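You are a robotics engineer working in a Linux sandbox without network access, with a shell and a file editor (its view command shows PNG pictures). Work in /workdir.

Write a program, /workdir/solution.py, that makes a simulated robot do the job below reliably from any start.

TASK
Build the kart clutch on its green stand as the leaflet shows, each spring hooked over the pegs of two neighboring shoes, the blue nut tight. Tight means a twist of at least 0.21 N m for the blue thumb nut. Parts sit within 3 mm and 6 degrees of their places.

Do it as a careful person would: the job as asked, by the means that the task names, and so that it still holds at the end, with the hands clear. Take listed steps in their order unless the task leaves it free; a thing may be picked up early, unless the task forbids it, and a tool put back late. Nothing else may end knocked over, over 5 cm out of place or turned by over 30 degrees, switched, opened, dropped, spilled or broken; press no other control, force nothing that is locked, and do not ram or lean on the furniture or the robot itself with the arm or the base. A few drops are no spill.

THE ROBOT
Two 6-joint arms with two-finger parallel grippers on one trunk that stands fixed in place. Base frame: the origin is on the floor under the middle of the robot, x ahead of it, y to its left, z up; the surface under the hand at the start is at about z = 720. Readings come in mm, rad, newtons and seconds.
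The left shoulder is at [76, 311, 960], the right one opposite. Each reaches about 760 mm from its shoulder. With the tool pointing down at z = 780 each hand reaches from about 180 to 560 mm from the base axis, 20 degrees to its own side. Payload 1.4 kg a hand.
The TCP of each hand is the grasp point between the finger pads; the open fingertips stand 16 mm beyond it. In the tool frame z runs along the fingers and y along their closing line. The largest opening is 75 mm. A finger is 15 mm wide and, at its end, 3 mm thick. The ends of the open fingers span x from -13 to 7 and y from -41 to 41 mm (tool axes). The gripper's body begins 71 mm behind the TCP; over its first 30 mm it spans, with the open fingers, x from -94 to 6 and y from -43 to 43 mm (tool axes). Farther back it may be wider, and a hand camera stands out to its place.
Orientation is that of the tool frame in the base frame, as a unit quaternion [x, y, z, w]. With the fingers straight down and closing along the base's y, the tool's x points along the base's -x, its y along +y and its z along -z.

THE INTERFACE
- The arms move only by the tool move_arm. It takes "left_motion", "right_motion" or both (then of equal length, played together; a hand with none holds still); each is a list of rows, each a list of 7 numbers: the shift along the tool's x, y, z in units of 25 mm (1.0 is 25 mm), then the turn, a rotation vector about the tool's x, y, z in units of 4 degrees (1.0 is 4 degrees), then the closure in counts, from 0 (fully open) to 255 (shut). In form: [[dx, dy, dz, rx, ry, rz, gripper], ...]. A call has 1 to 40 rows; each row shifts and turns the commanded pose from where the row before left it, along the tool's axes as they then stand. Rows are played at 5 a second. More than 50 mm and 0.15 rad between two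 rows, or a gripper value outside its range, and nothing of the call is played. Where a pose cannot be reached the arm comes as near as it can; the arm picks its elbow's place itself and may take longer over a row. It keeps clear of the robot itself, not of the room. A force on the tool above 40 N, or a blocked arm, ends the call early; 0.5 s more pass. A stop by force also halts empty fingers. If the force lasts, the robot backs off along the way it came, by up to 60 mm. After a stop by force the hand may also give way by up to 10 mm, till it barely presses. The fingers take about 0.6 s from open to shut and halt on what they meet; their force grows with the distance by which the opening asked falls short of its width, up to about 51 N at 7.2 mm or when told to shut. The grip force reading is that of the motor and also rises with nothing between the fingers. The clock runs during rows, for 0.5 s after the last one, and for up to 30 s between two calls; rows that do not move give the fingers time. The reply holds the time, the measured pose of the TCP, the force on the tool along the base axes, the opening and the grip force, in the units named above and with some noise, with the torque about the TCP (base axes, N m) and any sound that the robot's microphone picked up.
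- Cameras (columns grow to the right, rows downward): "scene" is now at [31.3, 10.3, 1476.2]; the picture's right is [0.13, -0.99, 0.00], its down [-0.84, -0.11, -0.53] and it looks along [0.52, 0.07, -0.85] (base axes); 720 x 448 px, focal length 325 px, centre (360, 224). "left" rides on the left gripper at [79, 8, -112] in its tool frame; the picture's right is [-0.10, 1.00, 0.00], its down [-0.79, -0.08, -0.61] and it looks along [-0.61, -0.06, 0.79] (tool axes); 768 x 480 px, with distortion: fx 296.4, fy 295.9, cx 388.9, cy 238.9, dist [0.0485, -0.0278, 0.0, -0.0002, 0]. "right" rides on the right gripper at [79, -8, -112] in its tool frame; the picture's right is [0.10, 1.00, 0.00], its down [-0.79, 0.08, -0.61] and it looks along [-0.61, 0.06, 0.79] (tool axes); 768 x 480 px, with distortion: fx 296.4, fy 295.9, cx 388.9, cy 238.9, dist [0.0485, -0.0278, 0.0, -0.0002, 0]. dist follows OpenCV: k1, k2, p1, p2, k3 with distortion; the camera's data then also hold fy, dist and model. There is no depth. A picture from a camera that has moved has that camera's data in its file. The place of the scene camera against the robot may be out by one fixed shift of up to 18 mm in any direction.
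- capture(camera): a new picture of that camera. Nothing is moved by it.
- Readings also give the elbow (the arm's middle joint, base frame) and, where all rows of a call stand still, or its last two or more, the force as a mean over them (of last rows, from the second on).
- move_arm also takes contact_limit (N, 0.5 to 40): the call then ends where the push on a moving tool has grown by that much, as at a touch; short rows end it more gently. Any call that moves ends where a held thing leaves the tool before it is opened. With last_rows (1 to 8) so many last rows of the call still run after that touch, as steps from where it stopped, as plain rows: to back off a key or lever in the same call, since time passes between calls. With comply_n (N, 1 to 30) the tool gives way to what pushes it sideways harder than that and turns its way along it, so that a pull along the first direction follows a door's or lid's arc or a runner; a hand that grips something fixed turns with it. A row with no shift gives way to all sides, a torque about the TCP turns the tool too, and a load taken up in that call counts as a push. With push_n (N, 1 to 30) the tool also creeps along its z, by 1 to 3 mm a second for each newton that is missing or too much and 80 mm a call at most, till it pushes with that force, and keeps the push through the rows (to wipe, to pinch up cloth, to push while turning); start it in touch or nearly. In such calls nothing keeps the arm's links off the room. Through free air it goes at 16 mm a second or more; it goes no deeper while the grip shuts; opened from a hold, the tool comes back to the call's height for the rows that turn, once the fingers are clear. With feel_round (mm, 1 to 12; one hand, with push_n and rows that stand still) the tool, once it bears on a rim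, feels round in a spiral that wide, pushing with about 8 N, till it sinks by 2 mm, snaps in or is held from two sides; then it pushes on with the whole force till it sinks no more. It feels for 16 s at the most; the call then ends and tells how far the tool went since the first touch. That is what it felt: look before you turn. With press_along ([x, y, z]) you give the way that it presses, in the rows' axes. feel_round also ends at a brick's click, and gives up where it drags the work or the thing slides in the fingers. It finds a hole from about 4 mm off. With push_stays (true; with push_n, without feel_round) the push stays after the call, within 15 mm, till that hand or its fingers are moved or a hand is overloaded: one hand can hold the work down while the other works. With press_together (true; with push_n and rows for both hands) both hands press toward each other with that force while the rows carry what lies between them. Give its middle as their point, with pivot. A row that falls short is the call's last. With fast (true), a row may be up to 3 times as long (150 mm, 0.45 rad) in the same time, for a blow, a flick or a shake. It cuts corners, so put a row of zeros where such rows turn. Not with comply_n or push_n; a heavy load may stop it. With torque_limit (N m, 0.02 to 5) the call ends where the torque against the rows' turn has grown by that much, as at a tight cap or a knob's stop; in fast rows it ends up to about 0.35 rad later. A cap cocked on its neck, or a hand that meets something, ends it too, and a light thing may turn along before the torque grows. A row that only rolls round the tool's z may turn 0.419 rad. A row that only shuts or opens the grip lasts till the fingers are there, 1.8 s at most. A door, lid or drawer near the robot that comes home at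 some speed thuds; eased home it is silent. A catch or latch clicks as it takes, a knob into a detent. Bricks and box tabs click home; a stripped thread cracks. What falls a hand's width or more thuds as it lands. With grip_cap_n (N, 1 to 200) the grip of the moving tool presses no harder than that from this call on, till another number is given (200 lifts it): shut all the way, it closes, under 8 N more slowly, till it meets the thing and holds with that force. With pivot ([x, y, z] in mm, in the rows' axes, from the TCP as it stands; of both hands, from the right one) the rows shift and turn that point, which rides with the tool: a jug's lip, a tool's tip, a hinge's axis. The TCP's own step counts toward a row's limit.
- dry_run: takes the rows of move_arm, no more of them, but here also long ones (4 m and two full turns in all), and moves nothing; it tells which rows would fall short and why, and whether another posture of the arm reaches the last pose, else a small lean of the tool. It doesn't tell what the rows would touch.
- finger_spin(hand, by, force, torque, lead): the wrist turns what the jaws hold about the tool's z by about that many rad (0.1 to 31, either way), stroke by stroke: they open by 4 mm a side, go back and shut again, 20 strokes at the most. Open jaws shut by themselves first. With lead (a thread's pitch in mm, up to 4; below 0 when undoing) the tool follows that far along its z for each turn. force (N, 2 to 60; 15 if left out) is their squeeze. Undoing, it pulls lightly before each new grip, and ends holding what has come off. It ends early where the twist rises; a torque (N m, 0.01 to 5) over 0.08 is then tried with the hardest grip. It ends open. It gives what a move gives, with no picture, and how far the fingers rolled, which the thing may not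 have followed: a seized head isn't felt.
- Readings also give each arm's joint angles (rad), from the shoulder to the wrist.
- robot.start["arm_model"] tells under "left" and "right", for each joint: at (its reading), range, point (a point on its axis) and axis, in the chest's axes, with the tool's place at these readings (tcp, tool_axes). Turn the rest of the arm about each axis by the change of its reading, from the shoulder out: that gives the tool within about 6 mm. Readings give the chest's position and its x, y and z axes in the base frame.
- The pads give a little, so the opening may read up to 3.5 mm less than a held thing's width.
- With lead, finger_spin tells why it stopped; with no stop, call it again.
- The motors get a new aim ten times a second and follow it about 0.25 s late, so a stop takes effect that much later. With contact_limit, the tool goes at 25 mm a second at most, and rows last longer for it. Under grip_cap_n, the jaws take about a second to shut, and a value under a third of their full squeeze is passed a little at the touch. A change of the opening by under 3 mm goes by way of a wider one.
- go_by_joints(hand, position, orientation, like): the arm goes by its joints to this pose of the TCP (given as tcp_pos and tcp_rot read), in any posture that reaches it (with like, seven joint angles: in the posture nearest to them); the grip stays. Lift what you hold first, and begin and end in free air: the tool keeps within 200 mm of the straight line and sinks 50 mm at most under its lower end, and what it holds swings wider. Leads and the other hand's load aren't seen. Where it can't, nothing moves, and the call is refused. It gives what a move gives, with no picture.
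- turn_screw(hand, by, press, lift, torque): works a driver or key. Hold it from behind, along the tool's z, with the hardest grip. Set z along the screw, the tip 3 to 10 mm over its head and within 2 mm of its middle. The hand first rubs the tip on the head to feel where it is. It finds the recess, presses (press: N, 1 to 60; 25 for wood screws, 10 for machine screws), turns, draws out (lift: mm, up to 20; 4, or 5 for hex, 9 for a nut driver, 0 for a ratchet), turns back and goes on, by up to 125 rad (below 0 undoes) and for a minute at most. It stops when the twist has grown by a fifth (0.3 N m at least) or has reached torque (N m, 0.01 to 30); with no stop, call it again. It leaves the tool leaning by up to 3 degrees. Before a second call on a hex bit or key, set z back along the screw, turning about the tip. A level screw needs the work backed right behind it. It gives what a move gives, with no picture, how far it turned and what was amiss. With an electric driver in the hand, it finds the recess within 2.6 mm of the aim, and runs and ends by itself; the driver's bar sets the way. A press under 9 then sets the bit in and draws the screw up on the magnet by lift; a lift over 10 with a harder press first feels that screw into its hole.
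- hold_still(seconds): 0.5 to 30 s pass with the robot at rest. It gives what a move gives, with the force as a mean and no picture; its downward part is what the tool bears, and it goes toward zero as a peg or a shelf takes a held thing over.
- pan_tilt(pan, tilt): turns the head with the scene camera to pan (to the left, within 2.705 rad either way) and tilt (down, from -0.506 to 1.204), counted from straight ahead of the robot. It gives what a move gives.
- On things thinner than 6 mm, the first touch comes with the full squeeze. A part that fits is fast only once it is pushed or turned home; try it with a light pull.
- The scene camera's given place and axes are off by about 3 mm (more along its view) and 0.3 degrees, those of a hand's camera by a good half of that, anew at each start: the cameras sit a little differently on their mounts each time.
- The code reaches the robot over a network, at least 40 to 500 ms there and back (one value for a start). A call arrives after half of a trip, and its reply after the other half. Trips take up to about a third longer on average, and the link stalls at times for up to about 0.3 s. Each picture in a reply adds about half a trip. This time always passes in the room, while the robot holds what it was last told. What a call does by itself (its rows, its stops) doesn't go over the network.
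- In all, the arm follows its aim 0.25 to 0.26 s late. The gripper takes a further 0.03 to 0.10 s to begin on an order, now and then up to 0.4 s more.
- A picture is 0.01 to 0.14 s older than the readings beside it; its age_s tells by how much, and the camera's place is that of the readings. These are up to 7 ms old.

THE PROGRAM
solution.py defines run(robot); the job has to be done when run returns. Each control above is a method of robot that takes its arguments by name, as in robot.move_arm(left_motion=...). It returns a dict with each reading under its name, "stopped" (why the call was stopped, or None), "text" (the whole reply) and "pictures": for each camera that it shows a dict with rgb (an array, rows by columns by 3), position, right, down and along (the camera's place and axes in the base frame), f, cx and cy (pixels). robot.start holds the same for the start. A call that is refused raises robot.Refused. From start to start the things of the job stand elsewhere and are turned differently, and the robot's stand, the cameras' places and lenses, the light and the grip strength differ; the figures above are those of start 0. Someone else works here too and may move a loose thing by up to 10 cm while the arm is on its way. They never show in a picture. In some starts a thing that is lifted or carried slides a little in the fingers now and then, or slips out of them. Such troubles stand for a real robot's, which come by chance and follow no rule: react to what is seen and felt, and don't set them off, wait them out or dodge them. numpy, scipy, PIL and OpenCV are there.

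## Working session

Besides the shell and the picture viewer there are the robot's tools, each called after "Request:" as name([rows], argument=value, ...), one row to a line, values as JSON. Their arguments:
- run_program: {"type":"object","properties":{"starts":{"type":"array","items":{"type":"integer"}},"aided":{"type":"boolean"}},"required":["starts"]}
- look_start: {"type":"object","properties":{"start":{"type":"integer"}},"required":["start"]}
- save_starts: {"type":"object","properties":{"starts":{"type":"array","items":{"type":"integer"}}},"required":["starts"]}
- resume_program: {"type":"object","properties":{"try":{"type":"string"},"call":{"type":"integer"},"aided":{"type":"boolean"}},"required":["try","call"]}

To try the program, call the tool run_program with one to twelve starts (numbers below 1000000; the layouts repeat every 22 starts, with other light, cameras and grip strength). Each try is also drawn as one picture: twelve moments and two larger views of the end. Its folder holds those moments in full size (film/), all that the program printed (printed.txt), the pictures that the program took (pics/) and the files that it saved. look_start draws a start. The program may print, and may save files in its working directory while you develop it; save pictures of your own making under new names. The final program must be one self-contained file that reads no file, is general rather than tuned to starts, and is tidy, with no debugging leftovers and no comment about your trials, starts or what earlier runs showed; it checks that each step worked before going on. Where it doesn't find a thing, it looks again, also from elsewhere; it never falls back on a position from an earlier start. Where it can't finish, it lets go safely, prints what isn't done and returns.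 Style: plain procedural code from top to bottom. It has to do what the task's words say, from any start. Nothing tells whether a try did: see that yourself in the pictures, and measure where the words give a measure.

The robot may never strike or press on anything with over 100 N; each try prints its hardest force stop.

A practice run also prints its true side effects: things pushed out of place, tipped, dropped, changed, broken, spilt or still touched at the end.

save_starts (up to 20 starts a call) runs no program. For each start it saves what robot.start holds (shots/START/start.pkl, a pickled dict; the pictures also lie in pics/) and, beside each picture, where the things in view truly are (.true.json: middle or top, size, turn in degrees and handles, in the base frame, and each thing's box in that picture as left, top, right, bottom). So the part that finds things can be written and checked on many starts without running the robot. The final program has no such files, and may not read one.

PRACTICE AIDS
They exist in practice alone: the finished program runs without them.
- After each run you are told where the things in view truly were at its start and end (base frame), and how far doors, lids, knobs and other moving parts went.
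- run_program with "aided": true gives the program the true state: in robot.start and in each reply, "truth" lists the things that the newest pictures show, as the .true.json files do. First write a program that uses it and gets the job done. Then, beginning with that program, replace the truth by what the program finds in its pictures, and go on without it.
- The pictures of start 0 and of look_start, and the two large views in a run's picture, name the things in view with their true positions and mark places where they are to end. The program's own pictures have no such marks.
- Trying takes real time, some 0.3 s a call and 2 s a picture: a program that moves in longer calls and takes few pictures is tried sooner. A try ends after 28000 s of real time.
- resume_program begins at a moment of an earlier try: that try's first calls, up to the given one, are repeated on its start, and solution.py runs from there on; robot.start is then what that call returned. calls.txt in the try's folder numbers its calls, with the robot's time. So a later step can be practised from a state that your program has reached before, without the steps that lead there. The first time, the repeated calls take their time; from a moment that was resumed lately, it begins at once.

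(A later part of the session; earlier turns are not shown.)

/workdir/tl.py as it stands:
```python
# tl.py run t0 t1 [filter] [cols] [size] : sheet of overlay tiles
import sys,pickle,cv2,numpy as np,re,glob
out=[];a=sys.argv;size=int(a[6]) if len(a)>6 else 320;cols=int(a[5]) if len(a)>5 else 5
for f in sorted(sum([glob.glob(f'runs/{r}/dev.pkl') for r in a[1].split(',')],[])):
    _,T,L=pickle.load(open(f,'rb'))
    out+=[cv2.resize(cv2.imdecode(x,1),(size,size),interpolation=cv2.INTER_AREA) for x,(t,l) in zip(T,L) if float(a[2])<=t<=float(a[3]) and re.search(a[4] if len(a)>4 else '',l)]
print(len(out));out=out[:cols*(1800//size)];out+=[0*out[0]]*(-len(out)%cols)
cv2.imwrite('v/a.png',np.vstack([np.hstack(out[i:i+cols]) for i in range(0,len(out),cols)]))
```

```bash
cd /workdir && awk '$1>=1700 && $1<=1840' runs/018_start23/log.txt | cut -c1-170; grep -n "STOP\|HEARD" runs/018_start23/log.txt | cut -c1-200; python3 tl.py '018_start23' 1735 1900 '' 6 300
```

```text
1701 HEARD ['stops so far: 1, the hardest at 40 N']
1703   stand 0.52 [461.11 134.64 720.29] [0.72 1.1  0.29] [ 0.02 -0.14  0.13] yaws [-2.7 -5.9 -4.4 -2.2 -3.8] [-1.9 -1.6 -1.2 -1.4]
1703   seated 0.55 [-0.21  0.18  0.17] tilt 0.6
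1703 # 700 washer
1703 pick washer [ 490.84 -240.43  732.16] right w 29.4 tilt 36 way 15 cost 2.0
1703 HEARD ['stops so far: 1, the hardest at 40 N']
1708 HEARD ['stops so far: 1, the hardest at 40 N']
1713 HEARD ['stops so far: 1, the hardest at 40 N']
1718 HEARD ['stops so far: 1, the hardest at 40 N']
1720 HEARD ['stops so far: 1, the hardest at 40 N']
1722 HEARD ['stops so far: 1, the hardest at 40 N']
1725   down [ 0.71 -1.36  1.44]
1725 HEARD ['stops so far: 1, the hardest at 40 N']
1726   grip 28.5 29.4 50.4 [ 0.95 -1.38  1.45]
1726   held 0.73 [ 0.01 -0.32  0.02] [ 0.06 -0.04  0.  ] least 0.30 FRESH
1726 HEARD ['stops so far: 1, the hardest at 40 N']
1729 # 711 washer
1729 mount washer 0 cost 0.6 psi 42
1729 HEARD ['stops so far: 1, the hardest at 40 N']
1734 HEARD ['stops so far: 1, the hardest at 40 N']
1736   stand 0.63 [461.6  136.36 720.52] [-1.52  0.33  0.52] [0.09 0.08 0.54] yaws [-2.7 -5.9 -4.4 -2.2 -3.8] [-1.9 -1.6 -1.2 -1.4]
1736   held 0.73 [-0.02  0.02 -0.22] [ 0.09 -1.7   0.  ] least 0.90 
1736 HEARD ['stops so far: 1, the hardest at 40 N']
1739   stand 0.62 [461.38 135.96 720.29] [ 0.4  -0.17  0.29] [ 0.06  0.08 -0.14] yaws [-2.7 -5.9 -4.4 -2.2 -3.8] [-1.9 -1.6 -1.2 -1.4]
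1739   held 0.70 [-0.16 -0.11 -0.04] [ 0.18 -0.05  0.  ] least 0.90 
1739 HEARD ['stops so far: 1, the hardest at 40 N']
1744   peck [0. 0.] [1.06 0.45 7.6 ] [-0.17  0.67  0.44]
1744 HEARD ['stops so far: 1, the hardest at 40 N']
1746 HEARD ['stops so far: 1, the hardest at 40 N']
1748 HEARD ['stops so far: 1, the hardest at 40 N']
1752   peck [-1.2 -1.2] [-0.96 -1.76  6.  ] [ -0.88  -1.24 -10.63]
1752 HEARD ['stops so far: 1, the hardest at 40 N']
1754   slid [-0.78  0.32  0.4 ] 0
1754 HEARD ['stops so far: 1, the hardest at 40 N']
1755 HEARD ['stops so far: 1, the hardest at 40 N']
1757   stand 0.31 [462.04 137.09 720.11] [-1.26  0.75  0.11] [-0.08 -0.02  0.38] yaws [-2.7 -5.9 -4.4 -2.2 -3.8] [-1.9 -1.6 -1.2 -1.4]
1757   seated 0.31 [ 0.17 -0.09  0.52] tilt 1.8
1757   raised 0.43 3.8302612805999003
1757   raised 0.72 7.935446303442684
1757 HEARD ['stops so far: 1, the hardest at 40 N']
1761 HEARD ['stops so far: 1, the hardest at 40 N']
1770 HEARD ['stops so far: 1, the hardest at 40 N']
1775   stand 0.29 [461.55 135.46 719.96] [ 1.56 -0.44 -0.04] [-0.06 -0.1  -0.02] yaws [-2.7 -5.9 -4.4 -2.2 -3.8] [-1.9 -1.6 -1.2 -1.4]
1775   seated 0.44 [ 0.05 -1.05 -1.  ] tilt 1.7
1775 # 728 nut
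1775 pick nut [432.57 326.44 719.97] left w 31.8 tilt 12 way -0 cost 0.4
1775 HEARD ['stops so far: 1, the hardest at 40 N']
1782 HEARD ['stops so far: 1, the hardest at 40 N']
1784 HEARD ['stops so far: 1, the hardest at 40 N']
1786 HEARD ['stops so far: 1, the hardest at 40 N']
1789   down [-8.66  2.22 -2.43]
1789 HEARD ['stops so far: 1, the hardest at 40 N']
1791 HEARD ['stops so far: 1, the hardest at 40 N']
1794   down [-3.13  2.28  0.11]
1794 HEARD ['stops so far: 1, the hardest at 40 N']
1796 HEARD ['stops so far: 1, the hardest at 40 N']
1799   down [-3.17  1.26 -1.97]
1799 HEARD ['stops so far: 1, the hardest at 40 N']
1801 HEARD ['stops so far: 1, the hardest at 40 N']
1804   down [1.54 0.32 2.02]
1804 HEARD ['stops so far: 1, the hardest at 40 N']
1805   grip 30.6 31.8 50.1 [1.61 0.12 2.02]
1805   held 0.82 [-0.25 -0.13 -0.06] [ 0.06  0.03 -0.  ] least 0.30 FRESH
1805 HEARD ['stops so far: 1, the hardest at 40 N']
1808 # 746 nut
1808 mount nut 0 cost 0.2 psi -17
1808 strokes -225.0 119.99999999999999
1808 HEARD ['stops so far: 1, the hardest at 40 N']
1812 HEARD ['stops so far: 1, the hardest at 40 N']
1814   stand 0.35 [460.65 135.38 720.07] [ 0.16 -0.97  0.07] [ 0.01 -0.06 -0.18] yaws [-2.7 -5.9 -4.4 -2.2 -3.8] [-1.9 -1.6 -1.2 -1.4]
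1814   held 0.73 [ 0.16  0.   -0.23] [ 0.13  0.13 -0.  ] least 0.80 
1814 HEARD ['stops so far: 1, the hardest at 40 N']
1818   stand 0.36 [460.62 135.27 720.08] [0.11 0.02 0.08] [-0.03 -0.05 -0.05] yaws [-2.7 -5.9 -4.4 -2.2 -3.8] [-1.9 -1.6 -1.2 -1.4]
1818   held 0.72 [ 0.09 -0.04  0.19] [ 0.14 -1.12  0.  ] least 0.79 
1818 HEARD ['stops so far: 1, the hardest at 40 N']
1823 HEARD ['stops so far: 1, the hardest at 40 N']
1829 HEARD ['stops so far: 1, the hardest at 40 N']
1831   nut [-2.92  2.49 13.65] low 14.1 pulled [ 1.45  5.28 20.42]
1831 HEARD ['stops so far: 1, the hardest at 40 N']
1837 HEARD ['stops so far: 1, the hardest at 40 N']
1839   stand 0.36 [460.6  135.34 719.97] [-0.01 -0.17 -0.03] [ 0.1  -0.   -0.01] yaws [-2.7 -5.9 -4.4 -2.2 -3.8] [-1.9 -1.6 -1.2 -1.4]
1839   held 0.70 [ 0.1  -0.01 -0.15] [ 0.07 -0.04 -0.  ] least 0.78 
1839 HEARD ['stops so far: 1, the hardest at 40 N']
192: 775 HEARD ['stops so far: 1, the hardest at 40 N']
195: 778 HEARD ['stops so far: 1, the hardest at 40 N']
196: 785 HEARD ['stops so far: 1, the hardest at 40 N']
197: 788 HEARD ['stops so far: 1, the hardest at 40 N']
199: 790 HEARD ['stops so far: 1, the hardest at 40 N']
200: 791 HEARD ['stops so far: 1, the hardest at 40 N']
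203: 794 HEARD ['stops so far: 1, the hardest at 40 N']
204: 796 HEARD ['stops so far: 1, the hardest at 40 N']
205: 802 HEARD ['stops so far: 1, the hardest at 40 N']
206: 809 HEARD ['stops so far: 1, the hardest at 40 N']
207: 810 HEARD ['stops so far: 1, the hardest at 40 N']
208: 813 HEARD ['stops so far: 1, the hardest at 40 N']
210: 816 HEARD ['stops so far: 1, the hardest at 40 N']
211: 818 HEARD ['stops so far: 1, the hardest at 40 N']
213: 820 HEARD ['stops so far: 1, the hardest at 40 N']
216: 822 HEARD ['stops so far: 1, the hardest at 40 N']
219: 824 HEARD ['stops so far: 1, the hardest at 40 N']
220: 833 HEARD ['stops so far: 1, the hardest at 40 N']
223: 836 HEARD ['stops so far: 1, the hardest at 40 N']
226: 840 HEARD ['stops so far: 1, the hardest at 40 N']
228: 845 HEARD ['stops so far: 1, the hardest at 40 N']
229: 847 HEARD ['stops so far: 1, the hardest at 40 N']
230: 849 HEARD ['stops so far: 1, the hardest at 40 N']
232: 852 HEARD ['stops so far: 1, the hardest at 40 N']
233: 854 HEARD ['stops so far: 1, the hardest at 40 N']
236: 856 HEARD ['stops so far: 1, the hardest at 40 N']
238: 861 HEARD ['stops so far: 1, the hardest at 40 N']
239: 863 HEARD ['stops so far: 1, the hardest at 40 N']
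240: 866 HEARD ['stops so far: 1, the hardest at 40 N']
242: 868 HEARD ['stops so far: 1, the hardest at 40 N']
243: 871 HEARD ['stops so far: 1, the hardest at 40 N']
244: 873 HEARD ['stops so far: 1, the hardest at 40 N']
246: 876 HEARD ['stops so far: 1, the hardest at 40 N']
247: 878 HEARD ['stops so far: 1, the hardest at 40 N']
250: 880 HEARD ['stops so far: 1, the hardest at 40 N']
252: 885 HEARD ['stops so far: 1, the hardest at 40 N']
254: 886 HEARD ['stops so far: 1, the hardest at 40 N']
255: 888 HEARD ['stops so far: 1, the hardest at 40 N']
258: 890 HEARD ['stops so far: 1, the hardest at 40 N']
259: 894 HEARD ['stops so far: 1, the hardest at 40 N']
265: 897 HEARD ['stops so far: 1, the hardest at 40 N']
266: 905 HEARD ['stops so far: 1, the hardest at 40 N']
267: 912 HEARD ['stops so far: 1, the hardest at 40 N']
268: 914 HEARD ['stops so far: 1, the hardest at 40 N']
269: 916 HEARD ['stops so far: 1, the hardest at 40 N']
271: 920 HEARD ['stops so far: 1, the hardest at 40 N']
274: 921 HEARD ['stops so far: 1, the hardest at 40 N']
277: 924 HEARD ['stops so far: 1, the hardest at 40 N']
278: 930 HEARD ['stops so far: 1, the hardest at 40 N']
279: 932 HEARD ['stops so far: 1, the hardest at 40 N']
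281: 935 HEARD ['stops so far: 1, the hardest at 40 N']
282: 936 HEARD ['stops so far: 1, the hardest at 40 N']
285: 938 HEARD ['stops so far: 1, the hardest at 40 N']
286: 941 HEARD ['stops so far: 1, the hardest at 40 N']
287: 948 HEARD ['stops so far: 1, the hardest at 40 N']
288: 955 HEARD ['stops so far: 1, the hardest at 40 N']
289: 956 HEARD ['stops so far: 1, the hardest at 40 N']
290: 959 HEARD ['stops so far: 1, the hardest at 40 N']
292: 962 HEARD ['stops so far: 1, the hardest at 40 N']
295: 963 HEARD ['stops so far: 1, the hardest at 40 N']
298: 966 HEARD ['stops so far: 1, the hardest at 40 N']
299: 970 HEARD ['stops so far: 1, the hardest at 40 N']
302: 973 HEARD ['stops so far: 1, the hardest at 40 N']
305: 977 HEARD ['stops so far: 1, the hardest at 40 N']
307: 983 HEARD ['stops so far: 1, the hardest at 40 N']
308: 985 HEARD ['stops so far: 1, the hardest at 40 N']
309: 988 HEARD ['stops so far: 1, the hardest at 40 N']
311: 990 HEARD ['stops so far: 1, the hardest at 40 N']
313: 992 HEARD ['stops so far: 1, the hardest at 40 N']
314: 994 HEARD ['stops so far: 1, the hardest at 40 N']
319: 996 HEARD ['stops so far: 1, the hardest at 40 N']
320:1000 HEARD ['stops so far: 1, the hardest at 40 N']
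321:1005 HEARD ['stops so far: 1, the hardest at 40 N']
322:1012 HEARD ['stops so far: 1, the hardest at 40 N']
323:1014 HEARD ['stops so far: 1, the hardest at 40 N']
324:1016 HEARD ['stops so far: 1, the hardest at 40 N']
326:1020 HEARD ['stops so far: 1, the hardest at 40 N']
329:1021 HEARD ['stops so far: 1, the hardest at 40 N']
332:1024 HEARD ['stops so far: 1, the hardest at 40 N']
333:1029 HEARD ['stops so far: 1, the hardest at 40 N']
334:1031 HEARD ['stops so far: 1, the hardest at 40 N']
336:1033 HEARD ['stops so far: 1, the hardest at 40 N']
337:1034 HEARD ['stops so far: 1, the hardest at 40 N']
340:1037 HEARD ['stops so far: 1, the hardest at 40 N']
341:1040 HEARD ['stops so far: 1, the hardest at 40 N']
342:1047 HEARD ['stops so far: 1, the hardest at 40 N']
343:1054 HEARD ['stops so far: 1, the hardest at 40 N']
344:1056 HEARD ['stops so far: 1, the hardest at 40 N']
345:1058 HEARD ['stops so far: 1, the hardest at 40 N']
347:1062 HEARD ['stops so far: 1, the hardest at 40 N']
350:1063 HEARD ['stops so far: 1, the hardest at 40 N']
353:1065 HEARD ['stops so far: 1, the hardest at 40 N']
354:1072 HEARD ['stops so far: 1, the hardest at 40 N']
357:1076 HEARD ['stops so far: 1, the hardest at 40 N']
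360:1080 HEARD ['stops so far: 1, the hardest at 40 N']
362:1086 HEARD ['stops so far: 1, the hardest at 40 N']
364:1088 HEARD ['stops so far: 1, the hardest at 40 N']
365:1089 HEARD ['stops so far: 1, the hardest at 40 N']
370:1091 HEARD ['stops so far: 1, the hardest at 40 N']
371:1096 HEARD ['stops so far: 1, the hardest at 40 N']
372:1102 HEARD ['stops so far: 1, the hardest at 40 N']
373:1108 HEARD ['stops so far: 1, the hardest at 40 N']
374:1110 HEARD ['stops so far: 1, the hardest at 40 N']
375:1113 HEARD ['stops so far: 1, the hardest at 40 N']
377:1116 HEARD ['stops so far: 1, the hardest at 40 N']
380:1117 HEARD ['stops so far: 1, the hardest at 40 N']
383:1120 HEARD ['stops so far: 1, the hardest at 40 N']
384:1126 HEARD ['stops so far: 1, the hardest at 40 N']
385:1128 HEARD ['stops so far: 1, the hardest at 40 N']
387:1130 HEARD ['stops so far: 1, the hardest at 40 N']
388:1132 HEARD ['stops so far: 1, the hardest at 40 N']
391:1134 HEARD ['stops so far: 1, the hardest at 40 N']
392:1136 HEARD ['stops so far: 1, the hardest at 40 N']
393:1143 HEARD ['stops so far: 1, the hardest at 40 N']
394:1150 HEARD ['stops so far: 1, the hardest at 40 N']
395:1152 HEARD ['stops so far: 1, the hardest at 40 N']
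396:1155 HEARD ['stops so far: 1, the hardest at 40 N']
398:1158 HEARD ['stops so far: 1, the hardest at 40 N']
401:1159 HEARD ['stops so far: 1, the hardest at 40 N']
404:1162 HEARD ['stops so far: 1, the hardest at 40 N']
405:1166 HEARD ['stops so far: 1, the hardest at 40 N']
408:1169 HEARD ['stops so far: 1, the hardest at 40 N']
411:1175 HEARD ['stops so far: 1, the hardest at 40 N']
413:1181 HEARD ['stops so far: 1, the hardest at 40 N']
415:1183 HEARD ['stops so far: 1, the hardest at 40 N']
416:1184 HEARD ['stops so far: 1, the hardest at 40 N']
421:1187 HEARD ['stops so far: 1, the hardest at 40 N']
422:1191 HEARD ['stops so far: 1, the hardest at 40 N']
423:1200 HEARD ['stops so far: 1, the hardest at 40 N']
424:1207 HEARD ['stops so far: 1, the hardest at 40 N']
425:1209 HEARD ['stops so far: 1, the hardest at 40 N']
426:1211 HEARD ['stops so far: 1, the hardest at 40 N']
428:1214 HEARD ['stops so far: 1, the hardest at 40 N']
431:1215 HEARD ['stops so far: 1, the hardest at 40 N']
434:1218 HEARD ['stops so far: 1, the hardest at 40 N']
435:1224 HEARD ['stops so far: 1, the hardest at 40 N']
436:1226 HEARD ['stops so far: 1, the hardest at 40 N']
438:1228 HEARD ['stops so far: 1, the hardest at 40 N']
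439:1229 HEARD ['stops so far: 1, the hardest at 40 N']
442:1232 HEARD ['stops so far: 1, the hardest at 40 N']
443:1234 HEARD ['stops so far: 1, the hardest at 40 N']
444:1241 HEARD ['stops so far: 1, the hardest at 40 N']
445:1248 HEARD ['stops so far: 1, the hardest at 40 N']
446:1250 HEARD ['stops so far: 1, the hardest at 40 N']
447:1252 HEARD ['stops so far: 1, the hardest at 40 N']
449:1256 HEARD ['stops so far: 1, the hardest at 40 N']
452:1257 HEARD ['stops so far: 1, the hardest at 40 N']
455:1259 HEARD ['stops so far: 1, the hardest at 40 N']
456:1263 HEARD ['stops so far: 1, the hardest at 40 N']
459:1266 HEARD ['stops so far: 1, the hardest at 40 N']
462:1271 HEARD ['stops so far: 1, the hardest at 40 N']
464:1276 HEARD ['stops so far: 1, the hardest at 40 N']
465:1279 HEARD ['stops so far: 1, the hardest at 40 N']
466:1281 HEARD ['stops so far: 1, the hardest at 40 N']
468:1284 HEARD ['stops so far: 1, the hardest at 40 N']
469:1286 HEARD ['stops so far: 1, the hardest at 40 N']
472:1288 HEARD ['stops so far: 1, the hardest at 40 N']
474:1296 HEARD ['stops so far: 1, the hardest at 40 N']
476:1298 HEARD ['stops so far: 1, the hardest at 40 N']
477:1299 HEARD ['stops so far: 1, the hardest at 40 N']
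482:1302 HEARD ['stops so far: 1, the hardest at 40 N']
483:1306 HEARD ['stops so far: 1, the hardest at 40 N']
484:1311 HEARD ['stops so far: 1, the hardest at 40 N']
485:1313 HEARD ['stops so far: 1, the hardest at 40 N']
486:1315 HEARD ['stops so far: 1, the hardest at 40 N']
488:1318 HEARD ['stops so far: 1, the hardest at 40 N']
491:1319 HEARD ['stops so far: 1, the hardest at 40 N']
494:1322 HEARD ['stops so far: 1, the hardest at 40 N']
495:1327 HEARD ['stops so far: 1, the hardest at 40 N']
498:1329 HEARD ['stops so far: 1, the hardest at 40 N']
501:1334 HEARD ['stops so far: 1, the hardest at 40 N']
503:1340 HEARD ['stops so far: 1, the hardest at 40 N']
505:1343 HEARD ['stops so far: 1, the hardest at 40 N']
506:1344 HEARD ['stops so far: 1, the hardest at 40 N']
511:1347 HEARD ['stops so far: 1, the hardest at 40 N']
512:1352 HEARD ['stops so far: 1, the hardest at 40 N']
513:1356 HEARD ['stops so far: 1, the hardest at 40 N']
514:1358 HEARD ['stops so far: 1, the hardest at 40 N']
515:1360 HEARD ['stops so far: 1, the hardest at 40 N']
517:1363 HEARD ['stops so far: 1, the hardest at 40 N']
520:1364 HEARD ['stops so far: 1, the hardest at 40 N']
523:1367 HEARD ['stops so far: 1, the hardest at 40 N']
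< truncated lines 266-447 >
... the hardest at 40 N']
844:1941 HEARD ['stops so far: 1, the hardest at 40 N']
845:1946 HEARD ['stops so far: 1, the hardest at 40 N']
846:1952 HEARD ['stops so far: 1, the hardest at 40 N']
848:1954 HEARD ['stops so far: 1, the hardest at 40 N']
849:1960 HEARD ['stops so far: 1, the hardest at 40 N']
852:1962 HEARD ['stops so far: 1, the hardest at 40 N']
855:1966 HEARD ['stops so far: 1, the hardest at 40 N']
856:1970 HEARD ['stops so far: 1, the hardest at 40 N']
857:1976 HEARD ['stops so far: 1, the hardest at 40 N']
859:1979 HEARD ['stops so far: 1, the hardest at 40 N']
860:1985 HEARD ['stops so far: 1, the hardest at 40 N']
863:1987 HEARD ['stops so far: 1, the hardest at 40 N']
866:1991 HEARD ['stops so far: 1, the hardest at 40 N']
867:1996 HEARD ['stops so far: 1, the hardest at 40 N']
868:2001 HEARD ['stops so far: 1, the hardest at 40 N']
873:2004 HEARD ['stops so far: 1, the hardest at 40 N']
874:2009 HEARD ['stops so far: 1, the hardest at 40 N']
875:2012 HEARD ['stops so far: 1, the hardest at 40 N']
877:2014 HEARD ['stops so far: 1, the hardest at 40 N']
878:2015 HEARD ['stops so far: 1, the hardest at 40 N']
881:2017 HEARD ['stops so far: 1, the hardest at 40 N']
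882:2019 HEARD ['stops so far: 1, the hardest at 40 N']
883:2021 HEARD ['stops so far: 1, the hardest at 40 N']
884:2023 HEARD ['stops so far: 1, the hardest at 40 N']
885:2025 HEARD ['stops so far: 1, the hardest at 40 N']
887:2028 HEARD ['stops so far: 1, the hardest at 40 N']
890:2029 HEARD ['stops so far: 1, the hardest at 40 N']
894:2032 HEARD ['stops so far: 1, the hardest at 40 N']
895:2036 HEARD ['stops so far: 1, the hardest at 40 N']
898:2038 HEARD ['stops so far: 1, the hardest at 40 N']
901:2042 HEARD ['stops so far: 1, the hardest at 40 N']
902:2046 HEARD ['stops so far: 1, the hardest at 40 N']
903:2052 HEARD ['stops so far: 1, the hardest at 40 N']
905:2055 HEARD ['stops so far: 1, the hardest at 40 N']
906:2061 HEARD ['stops so far: 1, the hardest at 40 N']
909:2063 HEARD ['stops so far: 1, the hardest at 40 N']
912:2066 HEARD ['stops so far: 1, the hardest at 40 N']
913:2071 HEARD ['stops so far: 1, the hardest at 40 N']
914:2077 HEARD ['stops so far: 1, the hardest at 40 N']
916:2080 HEARD ['stops so far: 1, the hardest at 40 N']
917:2086 HEARD ['stops so far: 1, the hardest at 40 N']
920:2087 HEARD ['stops so far: 1, the hardest at 40 N']
923:2092 HEARD ['stops so far: 1, the hardest at 40 N']
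924:2097 HEARD ['stops so far: 1, the hardest at 40 N']
925:2102 HEARD ['stops so far: 1, the hardest at 40 N']
927:2105 HEARD ['stops so far: 1, the hardest at 40 N']
928:2111 HEARD ['stops so far: 1, the hardest at 40 N']
931:2113 HEARD ['stops so far: 1, the hardest at 40 N']
934:2117 HEARD ['stops so far: 1, the hardest at 40 N']
935:2122 HEARD ['stops so far: 1, the hardest at 40 N']
936:2128 HEARD ['stops so far: 1, the hardest at 40 N']
938:2130 HEARD ['stops so far: 1, the hardest at 40 N']
939:2136 HEARD ['stops so far: 1, the hardest at 40 N']
942:2138 HEARD ['stops so far: 1, the hardest at 40 N']
945:2143 HEARD ['stops so far: 1, the hardest at 40 N']
946:2148 HEARD ['stops so far: 1, the hardest at 40 N']
947:2154 HEARD ['stops so far: 1, the hardest at 40 N']
949:2156 HEARD ['stops so far: 1, the hardest at 40 N']
950:2163 HEARD ['stops so far: 1, the hardest at 40 N']
953:2164 HEARD ['stops so far: 1, the hardest at 40 N']
956:2168 HEARD ['stops so far: 1, the hardest at 40 N']
957:2174 HEARD ['stops so far: 1, the hardest at 40 N']
958:2180 HEARD ['stops so far: 1, the hardest at 40 N']
960:2182 HEARD ['stops so far: 1, the hardest at 40 N']
961:2188 HEARD ['stops so far: 1, the hardest at 40 N']
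964:2190 HEARD ['stops so far: 1, the hardest at 40 N']
967:2194 HEARD ['stops so far: 1, the hardest at 40 N']
968:2199 HEARD ['stops so far: 1, the hardest at 40 N']
969:2205 HEARD ['stops so far: 1, the hardest at 40 N']
971:2208 HEARD ['stops so far: 1, the hardest at 40 N']
972:2214 HEARD ['stops so far: 1, the hardest at 40 N']
975:2216 HEARD ['stops so far: 1, the hardest at 40 N']
978:2220 HEARD ['stops so far: 1, the hardest at 40 N']
979:2224 HEARD ['stops so far: 1, the hardest at 40 N']
980:2230 HEARD ['stops so far: 1, the hardest at 40 N']
985:2232 HEARD ['stops so far: 1, the hardest at 40 N']
986:2238 HEARD ['stops so far: 1, the hardest at 40 N']
987:2241 HEARD ['stops so far: 1, the hardest at 40 N']
989:2243 HEARD ['stops so far: 1, the hardest at 40 N']
990:2244 HEARD ['stops so far: 1, the hardest at 40 N']
993:2246 HEARD ['stops so far: 1, the hardest at 40 N']
994:2249 HEARD ['stops so far: 1, the hardest at 40 N']
995:2250 HEARD ['stops so far: 1, the hardest at 40 N']
996:2252 HEARD ['stops so far: 1, the hardest at 40 N']
997:2255 HEARD ['stops so far: 1, the hardest at 40 N']
999:2258 HEARD ['stops so far: 1, the hardest at 40 N']
1002:2260 HEARD ['stops so far: 1, the hardest at 40 N']
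1006:2262 HEARD ['stops so far: 1, the hardest at 40 N']
1007:2266 HEARD ['stops so far: 1, the hardest at 40 N']
1010:2268 HEARD ['stops so far: 1, the hardest at 40 N']
1013:2272 HEARD ['stops so far: 1, the hardest at 40 N']
1014:2278 HEARD ['stops so far: 1, the hardest at 40 N']
1015:2283 HEARD ['stops so far: 1, the hardest at 40 N']
1017:2286 HEARD ['stops so far: 1, the hardest at 40 N']
1018:2292 HEARD ['stops so far: 1, the hardest at 40 N']
1021:2294 HEARD ['stops so far: 1, the hardest at 40 N']
1024:2298 HEARD ['stops so far: 1, the hardest at 40 N']
1025:2303 HEARD ['stops so far: 1, the hardest at 40 N']
1026:2309 HEARD ['stops so far: 1, the hardest at 40 N']
1028:2311 HEARD ['stops so far: 1, the hardest at 40 N']
1029:2313 HEARD ['stops so far: 1, the hardest at 40 N']
1030:2314 HEARD ['stops so far: 1, the hardest at 40 N']
1032:2316 HEARD ['stops so far: 1, the hardest at 40 N']
1033:2318 HEARD ['stops so far: 1, the hardest at 40 N']
1034:2324 HEARD ['stops so far: 1, the hardest at 40 N']
1036:2325 HEARD ['stops so far: 1, the hardest at 40 N']
1037:2331 HEARD ['stops so far: 1, the hardest at 40 N']
1038:2332 HEARD ['stops so far: 1, the hardest at 40 N']
1040:2333 HEARD ['stops so far: 1, the hardest at 40 N']
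1042:2335 HEARD ['stops so far: 1, the hardest at 40 N']
1043:2336 HEARD ['stops so far: 1, the hardest at 40 N']
1045:2342 HEARD ['stops so far: 1, the hardest at 40 N']
1046:2343 HEARD ['stops so far: 1, the hardest at 40 N']
1048:2349 HEARD ['stops so far: 1, the hardest at 40 N']
1049:2353 HEARD ['stops so far: 1, the hardest at 40 N']
1050:2354 HEARD ['stops so far: 1, the hardest at 40 N']
1052:2355 HEARD ['stops so far: 1, the hardest at 40 N']
1053:2357 HEARD ['stops so far: 1, the hardest at 40 N']
1055:2363 HEARD ['stops so far: 1, the hardest at 40 N']
1056:2364 HEARD ['stops so far: 1, the hardest at 40 N']
1058:2370 HEARD ['stops so far: 1, the hardest at 40 N']
1059:2374 HEARD ['stops so far: 1, the hardest at 40 N']
1060:2375 HEARD ['stops so far: 1, the hardest at 40 N']
1062:2376 HEARD ['stops so far: 1, the hardest at 40 N']
1063:2378 HEARD ['stops so far: 1, the hardest at 40 N']
1065:2383 HEARD ['stops so far: 1, the hardest at 40 N']
1066:2384 HEARD ['stops so far: 1, the hardest at 40 N']
1068:2390 HEARD ['stops so far: 1, the hardest at 40 N']
1069:2394 HEARD ['stops so far: 1, the hardest at 40 N']
1070:2395 HEARD ['stops so far: 1, the hardest at 40 N']
1072:2396 HEARD ['stops so far: 1, the hardest at 40 N']
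1073:2397 HEARD ['stops so far: 1, the hardest at 40 N']
1075:2403 HEARD ['stops so far: 1, the hardest at 40 N']
1076:2404 HEARD ['stops so far: 1, the hardest at 40 N']
1078:2410 HEARD ['stops so far: 1, the hardest at 40 N']
1079:2414 HEARD ['stops so far: 1, the hardest at 40 N']
1080:2415 HEARD ['stops so far: 1, the hardest at 40 N']
1082:2416 HEARD ['stops so far: 1, the hardest at 40 N']
1083:2418 HEARD ['stops so far: 1, the hardest at 40 N']
1085:2424 HEARD ['stops so far: 1, the hardest at 40 N']
1086:2425 HEARD ['stops so far: 1, the hardest at 40 N']
1088:2431 HEARD ['stops so far: 1, the hardest at 40 N']
1089:2434 HEARD ['stops so far: 1, the hardest at 40 N']
1090:2436 HEARD ['stops so far: 1, the hardest at 40 N']
1092:2437 HEARD ['stops so far: 1, the hardest at 40 N']
1093:2438 HEARD ['stops so far: 1, the hardest at 40 N']
1095:2444 HEARD ['stops so far: 1, the hardest at 40 N']
1096:2445 HEARD ['stops so far: 1, the hardest at 40 N']
1098:2451 HEARD ['stops so far: 1, the hardest at 40 N']
1099:2455 HEARD ['stops so far: 1, the hardest at 40 N']
1100:2456 HEARD ['stops so far: 1, the hardest at 40 N']
1102:2458 HEARD ['stops so far: 1, the hardest at 40 N']
1103:2459 HEARD ['stops so far: 1, the hardest at 40 N']
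1105:2465 HEARD ['stops so far: 1, the hardest at 40 N']
1106:2466 HEARD ['stops so far: 1, the hardest at 40 N']
1108:2472 HEARD ['stops so far: 1, the hardest at 40 N']
1109:2476 HEARD ['stops so far: 1, the hardest at 40 N']
1110:2477 HEARD ['stops so far: 1, the hardest at 40 N']
1112:2478 HEARD ['stops so far: 1, the hardest at 40 N']
1113:2479 HEARD ['stops so far: 1, the hardest at 40 N']
1115:2485 HEARD ['stops so far: 1, the hardest at 40 N']
1116:2486 HEARD ['stops so far: 1, the hardest at 40 N']
1118:2492 HEARD ['stops so far: 1, the hardest at 40 N']
1119:2496 HEARD ['stops so far: 1, the hardest at 40 N']
1120:2497 HEARD ['stops so far: 1, the hardest at 40 N']
1122:2499 HEARD ['stops so far: 1, the hardest at 40 N']
1123:2500 HEARD ['stops so far: 1, the hardest at 40 N']
1125:2506 HEARD ['stops so far: 1, the hardest at 40 N']
1126:2507 HEARD ['stops so far: 1, the hardest at 40 N']
1128:2513 HEARD ['stops so far: 1, the hardest at 40 N']
1129:2517 HEARD ['stops so far: 1, the hardest at 40 N']
1130:2518 HEARD ['stops so far: 1, the hardest at 40 N']
1132:2519 HEARD ['stops so far: 1, the hardest at 40 N']
1133:2520 HEARD ['stops so far: 1, the hardest at 40 N']
1135:2526 HEARD ['stops so far: 1, the hardest at 40 N']
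1136:2527 HEARD ['stops so far: 1, the hardest at 40 N']
1138:2533 HEARD ['stops so far: 1, the hardest at 40 N']
1139:2536 HEARD ['stops so far: 1, the hardest at 40 N']
1140:2538 HEARD ['stops so far: 1, the hardest at 40 N']
1142:2539 HEARD ['stops so far: 1, the hardest at 40 N']
1143:2540 HEARD ['stops so far: 1, the hardest at 40 N']
1145:2546 HEARD ['stops so far: 1, the hardest at 40 N']
1146:2547 HEARD ['stops so far: 1, the hardest at 40 N']
1148:2553 HEARD ['stops so far: 1, the hardest at 40 N']
1149:2557 HEARD ['stops so far: 1, the hardest at 40 N']
1150:2558 HEARD ['stops so far: 1, the hardest at 40 N']
1152:2560 HEARD ['stops so far: 1, the hardest at 40 N']
1153:2561 HEARD ['stops so far: 1, the hardest at 40 N']
1155:2567 HEARD ['stops so far: 1, the hardest at 40 N']
1156:2568 HEARD ['stops so far: 1, the hardest at 40 N']
1158:2574 HEARD ['stops so far: 1, the hardest at 40 N']
1159:2577 HEARD ['stops so far: 1, the hardest at 40 N']
1160:2579 HEARD ['stops so far: 1, the hardest at 40 N']
1162:2580 HEARD ['stops so far: 1, the hardest at 40 N']
1163:2582 HEARD ['stops so far: 1, the hardest at 40 N']
1165:2588 HEARD ['stops so far: 1, the hardest at 40 N']
1166:2589 HEARD ['stops so far: 1, the hardest at 40 N']
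1168:2595 HEARD ['stops so far: 1, the hardest at 40 N']
1169:2598 HEARD ['stops so far: 1, the hardest at 40 N']
1170:2600 HEARD ['stops so far: 1, the hardest at 40 N']
1172:2601 HEARD ['stops so far: 1, the hardest at 40 N']
1173:2603 HEARD ['stops so far: 1, the hardest at 40 N']
1175:2609 HEARD ['stops so far: 1, the hardest at 40 N']
1176:2610 HEARD ['stops so far: 1, the hardest at 40 N']
1178:2616 HEARD ['stops so far: 1, the hardest at 40 N']
1179:2619 HEARD ['stops so far: 1, the hardest at 40 N']
1180:2621 HEARD ['stops so far: 1, the hardest at 40 N']
1182:2622 HEARD ['stops so far: 1, the hardest at 40 N']
1183:2624 HEARD ['stops so far: 1, the hardest at 40 N']
1185:2629 HEARD ['stops so far: 1, the hardest at 40 N']
1186:2630 HEARD ['stops so far: 1, the hardest at 40 N']
1188:2636 HEARD ['stops so far: 1, the hardest at 40 N']
1189:2640 HEARD ['stops so far: 1, the hardest at 40 N']
1190:2641 HEARD ['stops so far: 1, the hardest at 40 N']
1192:2642 HEARD ['stops so far: 1, the hardest at 40 N']
1193:2644 HEARD ['stops so far: 1, the hardest at 40 N']
1195:2649 HEARD ['stops so far: 1, the hardest at 40 N']
1196:2650 HEARD ['stops so far: 1, the hardest at 40 N']
1198:2656 HEARD ['stops so far: 1, the hardest at 40 N']
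1199:2660 HEARD ['stops so far: 1, the hardest at 40 N']
1200:2661 HEARD ['stops so far: 1, the hardest at 40 N']
1202:2663 HEARD ['stops so far: 1, the hardest at 40 N']
1203:2664 HEARD ['stops so far: 1, the hardest at 40 N']
1205:2670 HEARD ['stops so far: 1, the hardest at 40 N']
1206:2671 HEARD ['stops so far: 1, the hardest at 40 N']
1208:2677 HEARD ['stops so far: 1, the hardest at 40 N']
1209:2681 HEARD ['stops so far: 1, the hardest at 40 N']
1210:2682 HEARD ['stops so far: 1, the hardest at 40 N']
1212:2683 HEARD ['stops so far: 1, the hardest at 40 N']
1213:2685 HEARD ['stops so far: 1, the hardest at 40 N']
1215:2691 HEARD ['stops so far: 1, the hardest at 40 N']
1216:2692 HEARD ['stops so far: 1, the hardest at 40 N']
1218:2698 HEARD ['stops so far: 1, the hardest at 40 N']
1219:2702 HEARD ['stops so far: 1, the hardest at 40 N']
1220:2704 HEARD ['stops so far: 1, the hardest at 40 N']
1222:2705 HEARD ['stops so far: 1, the hardest at 40 N']
1224:2707 HEARD ['stops so far: 1, the hardest at 40 N']
1226:2708 HEARD ['stops so far: 1, the hardest at 40 N']
1228:2710 HEARD ['stops so far: 1, the hardest at 40 N']
1230:2711 HEARD ['stops so far: 1, the hardest at 40 N']
1232:2713 HEARD ['stops so far: 1, the hardest at 40 N']
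1234:2714 HEARD ['stops so far: 1, the hardest at 40 N']
1236:2716 HEARD ['stops so far: 1, the hardest at 40 N']
1238:2717 HEARD ['stops so far: 1, the hardest at 40 N']
1240:2719 HEARD ['stops so far: 1, the hardest at 40 N']
1242:2720 HEARD ['stops so far: 1, the hardest at 40 N']
1243:2721 HEARD ['stops so far: 1, the hardest at 40 N']
1245:2723 HEARD ['stops so far: 1, the hardest at 40 N']
1247:2724 HEARD ['stops so far: 1, the hardest at 40 N']
1249:2726 HEARD ['stops so far: 1, the hardest at 40 N']
1251:2727 HEARD ['stops so far: 1, the hardest at 40 N']
1253:2729 HEARD ['stops so far: 1, the hardest at 40 N']
1255:2731 HEARD ['stops so far: 1, the hardest at 40 N']
1257:2733 HEARD ['stops so far: 1, the hardest at 40 N']
1259:2734 HEARD ['stops so far: 1, the hardest at 40 N']
1261:2736 HEARD ['stops so far: 1, the hardest at 40 N']
1263:2738 HEARD ['stops so far: 1, the hardest at 40 N']
1265:2740 HEARD ['stops so far: 1, the hardest at 40 N']
1267:2742 HEARD ['stops so far: 1, the hardest at 40 N']
1269:2744 HEARD ['stops so far: 1, the hardest at 40 N']
1271:2745 HEARD ['stops so far: 1, the hardest at 40 N']
1272:2747 HEARD ['stops so far: 1, the hardest at 40 N']
1275:2749 HEARD ['stops so far: 1, the hardest at 40 N']
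1276:2753 HEARD ['stops so far: 1, the hardest at 40 N']
30
```

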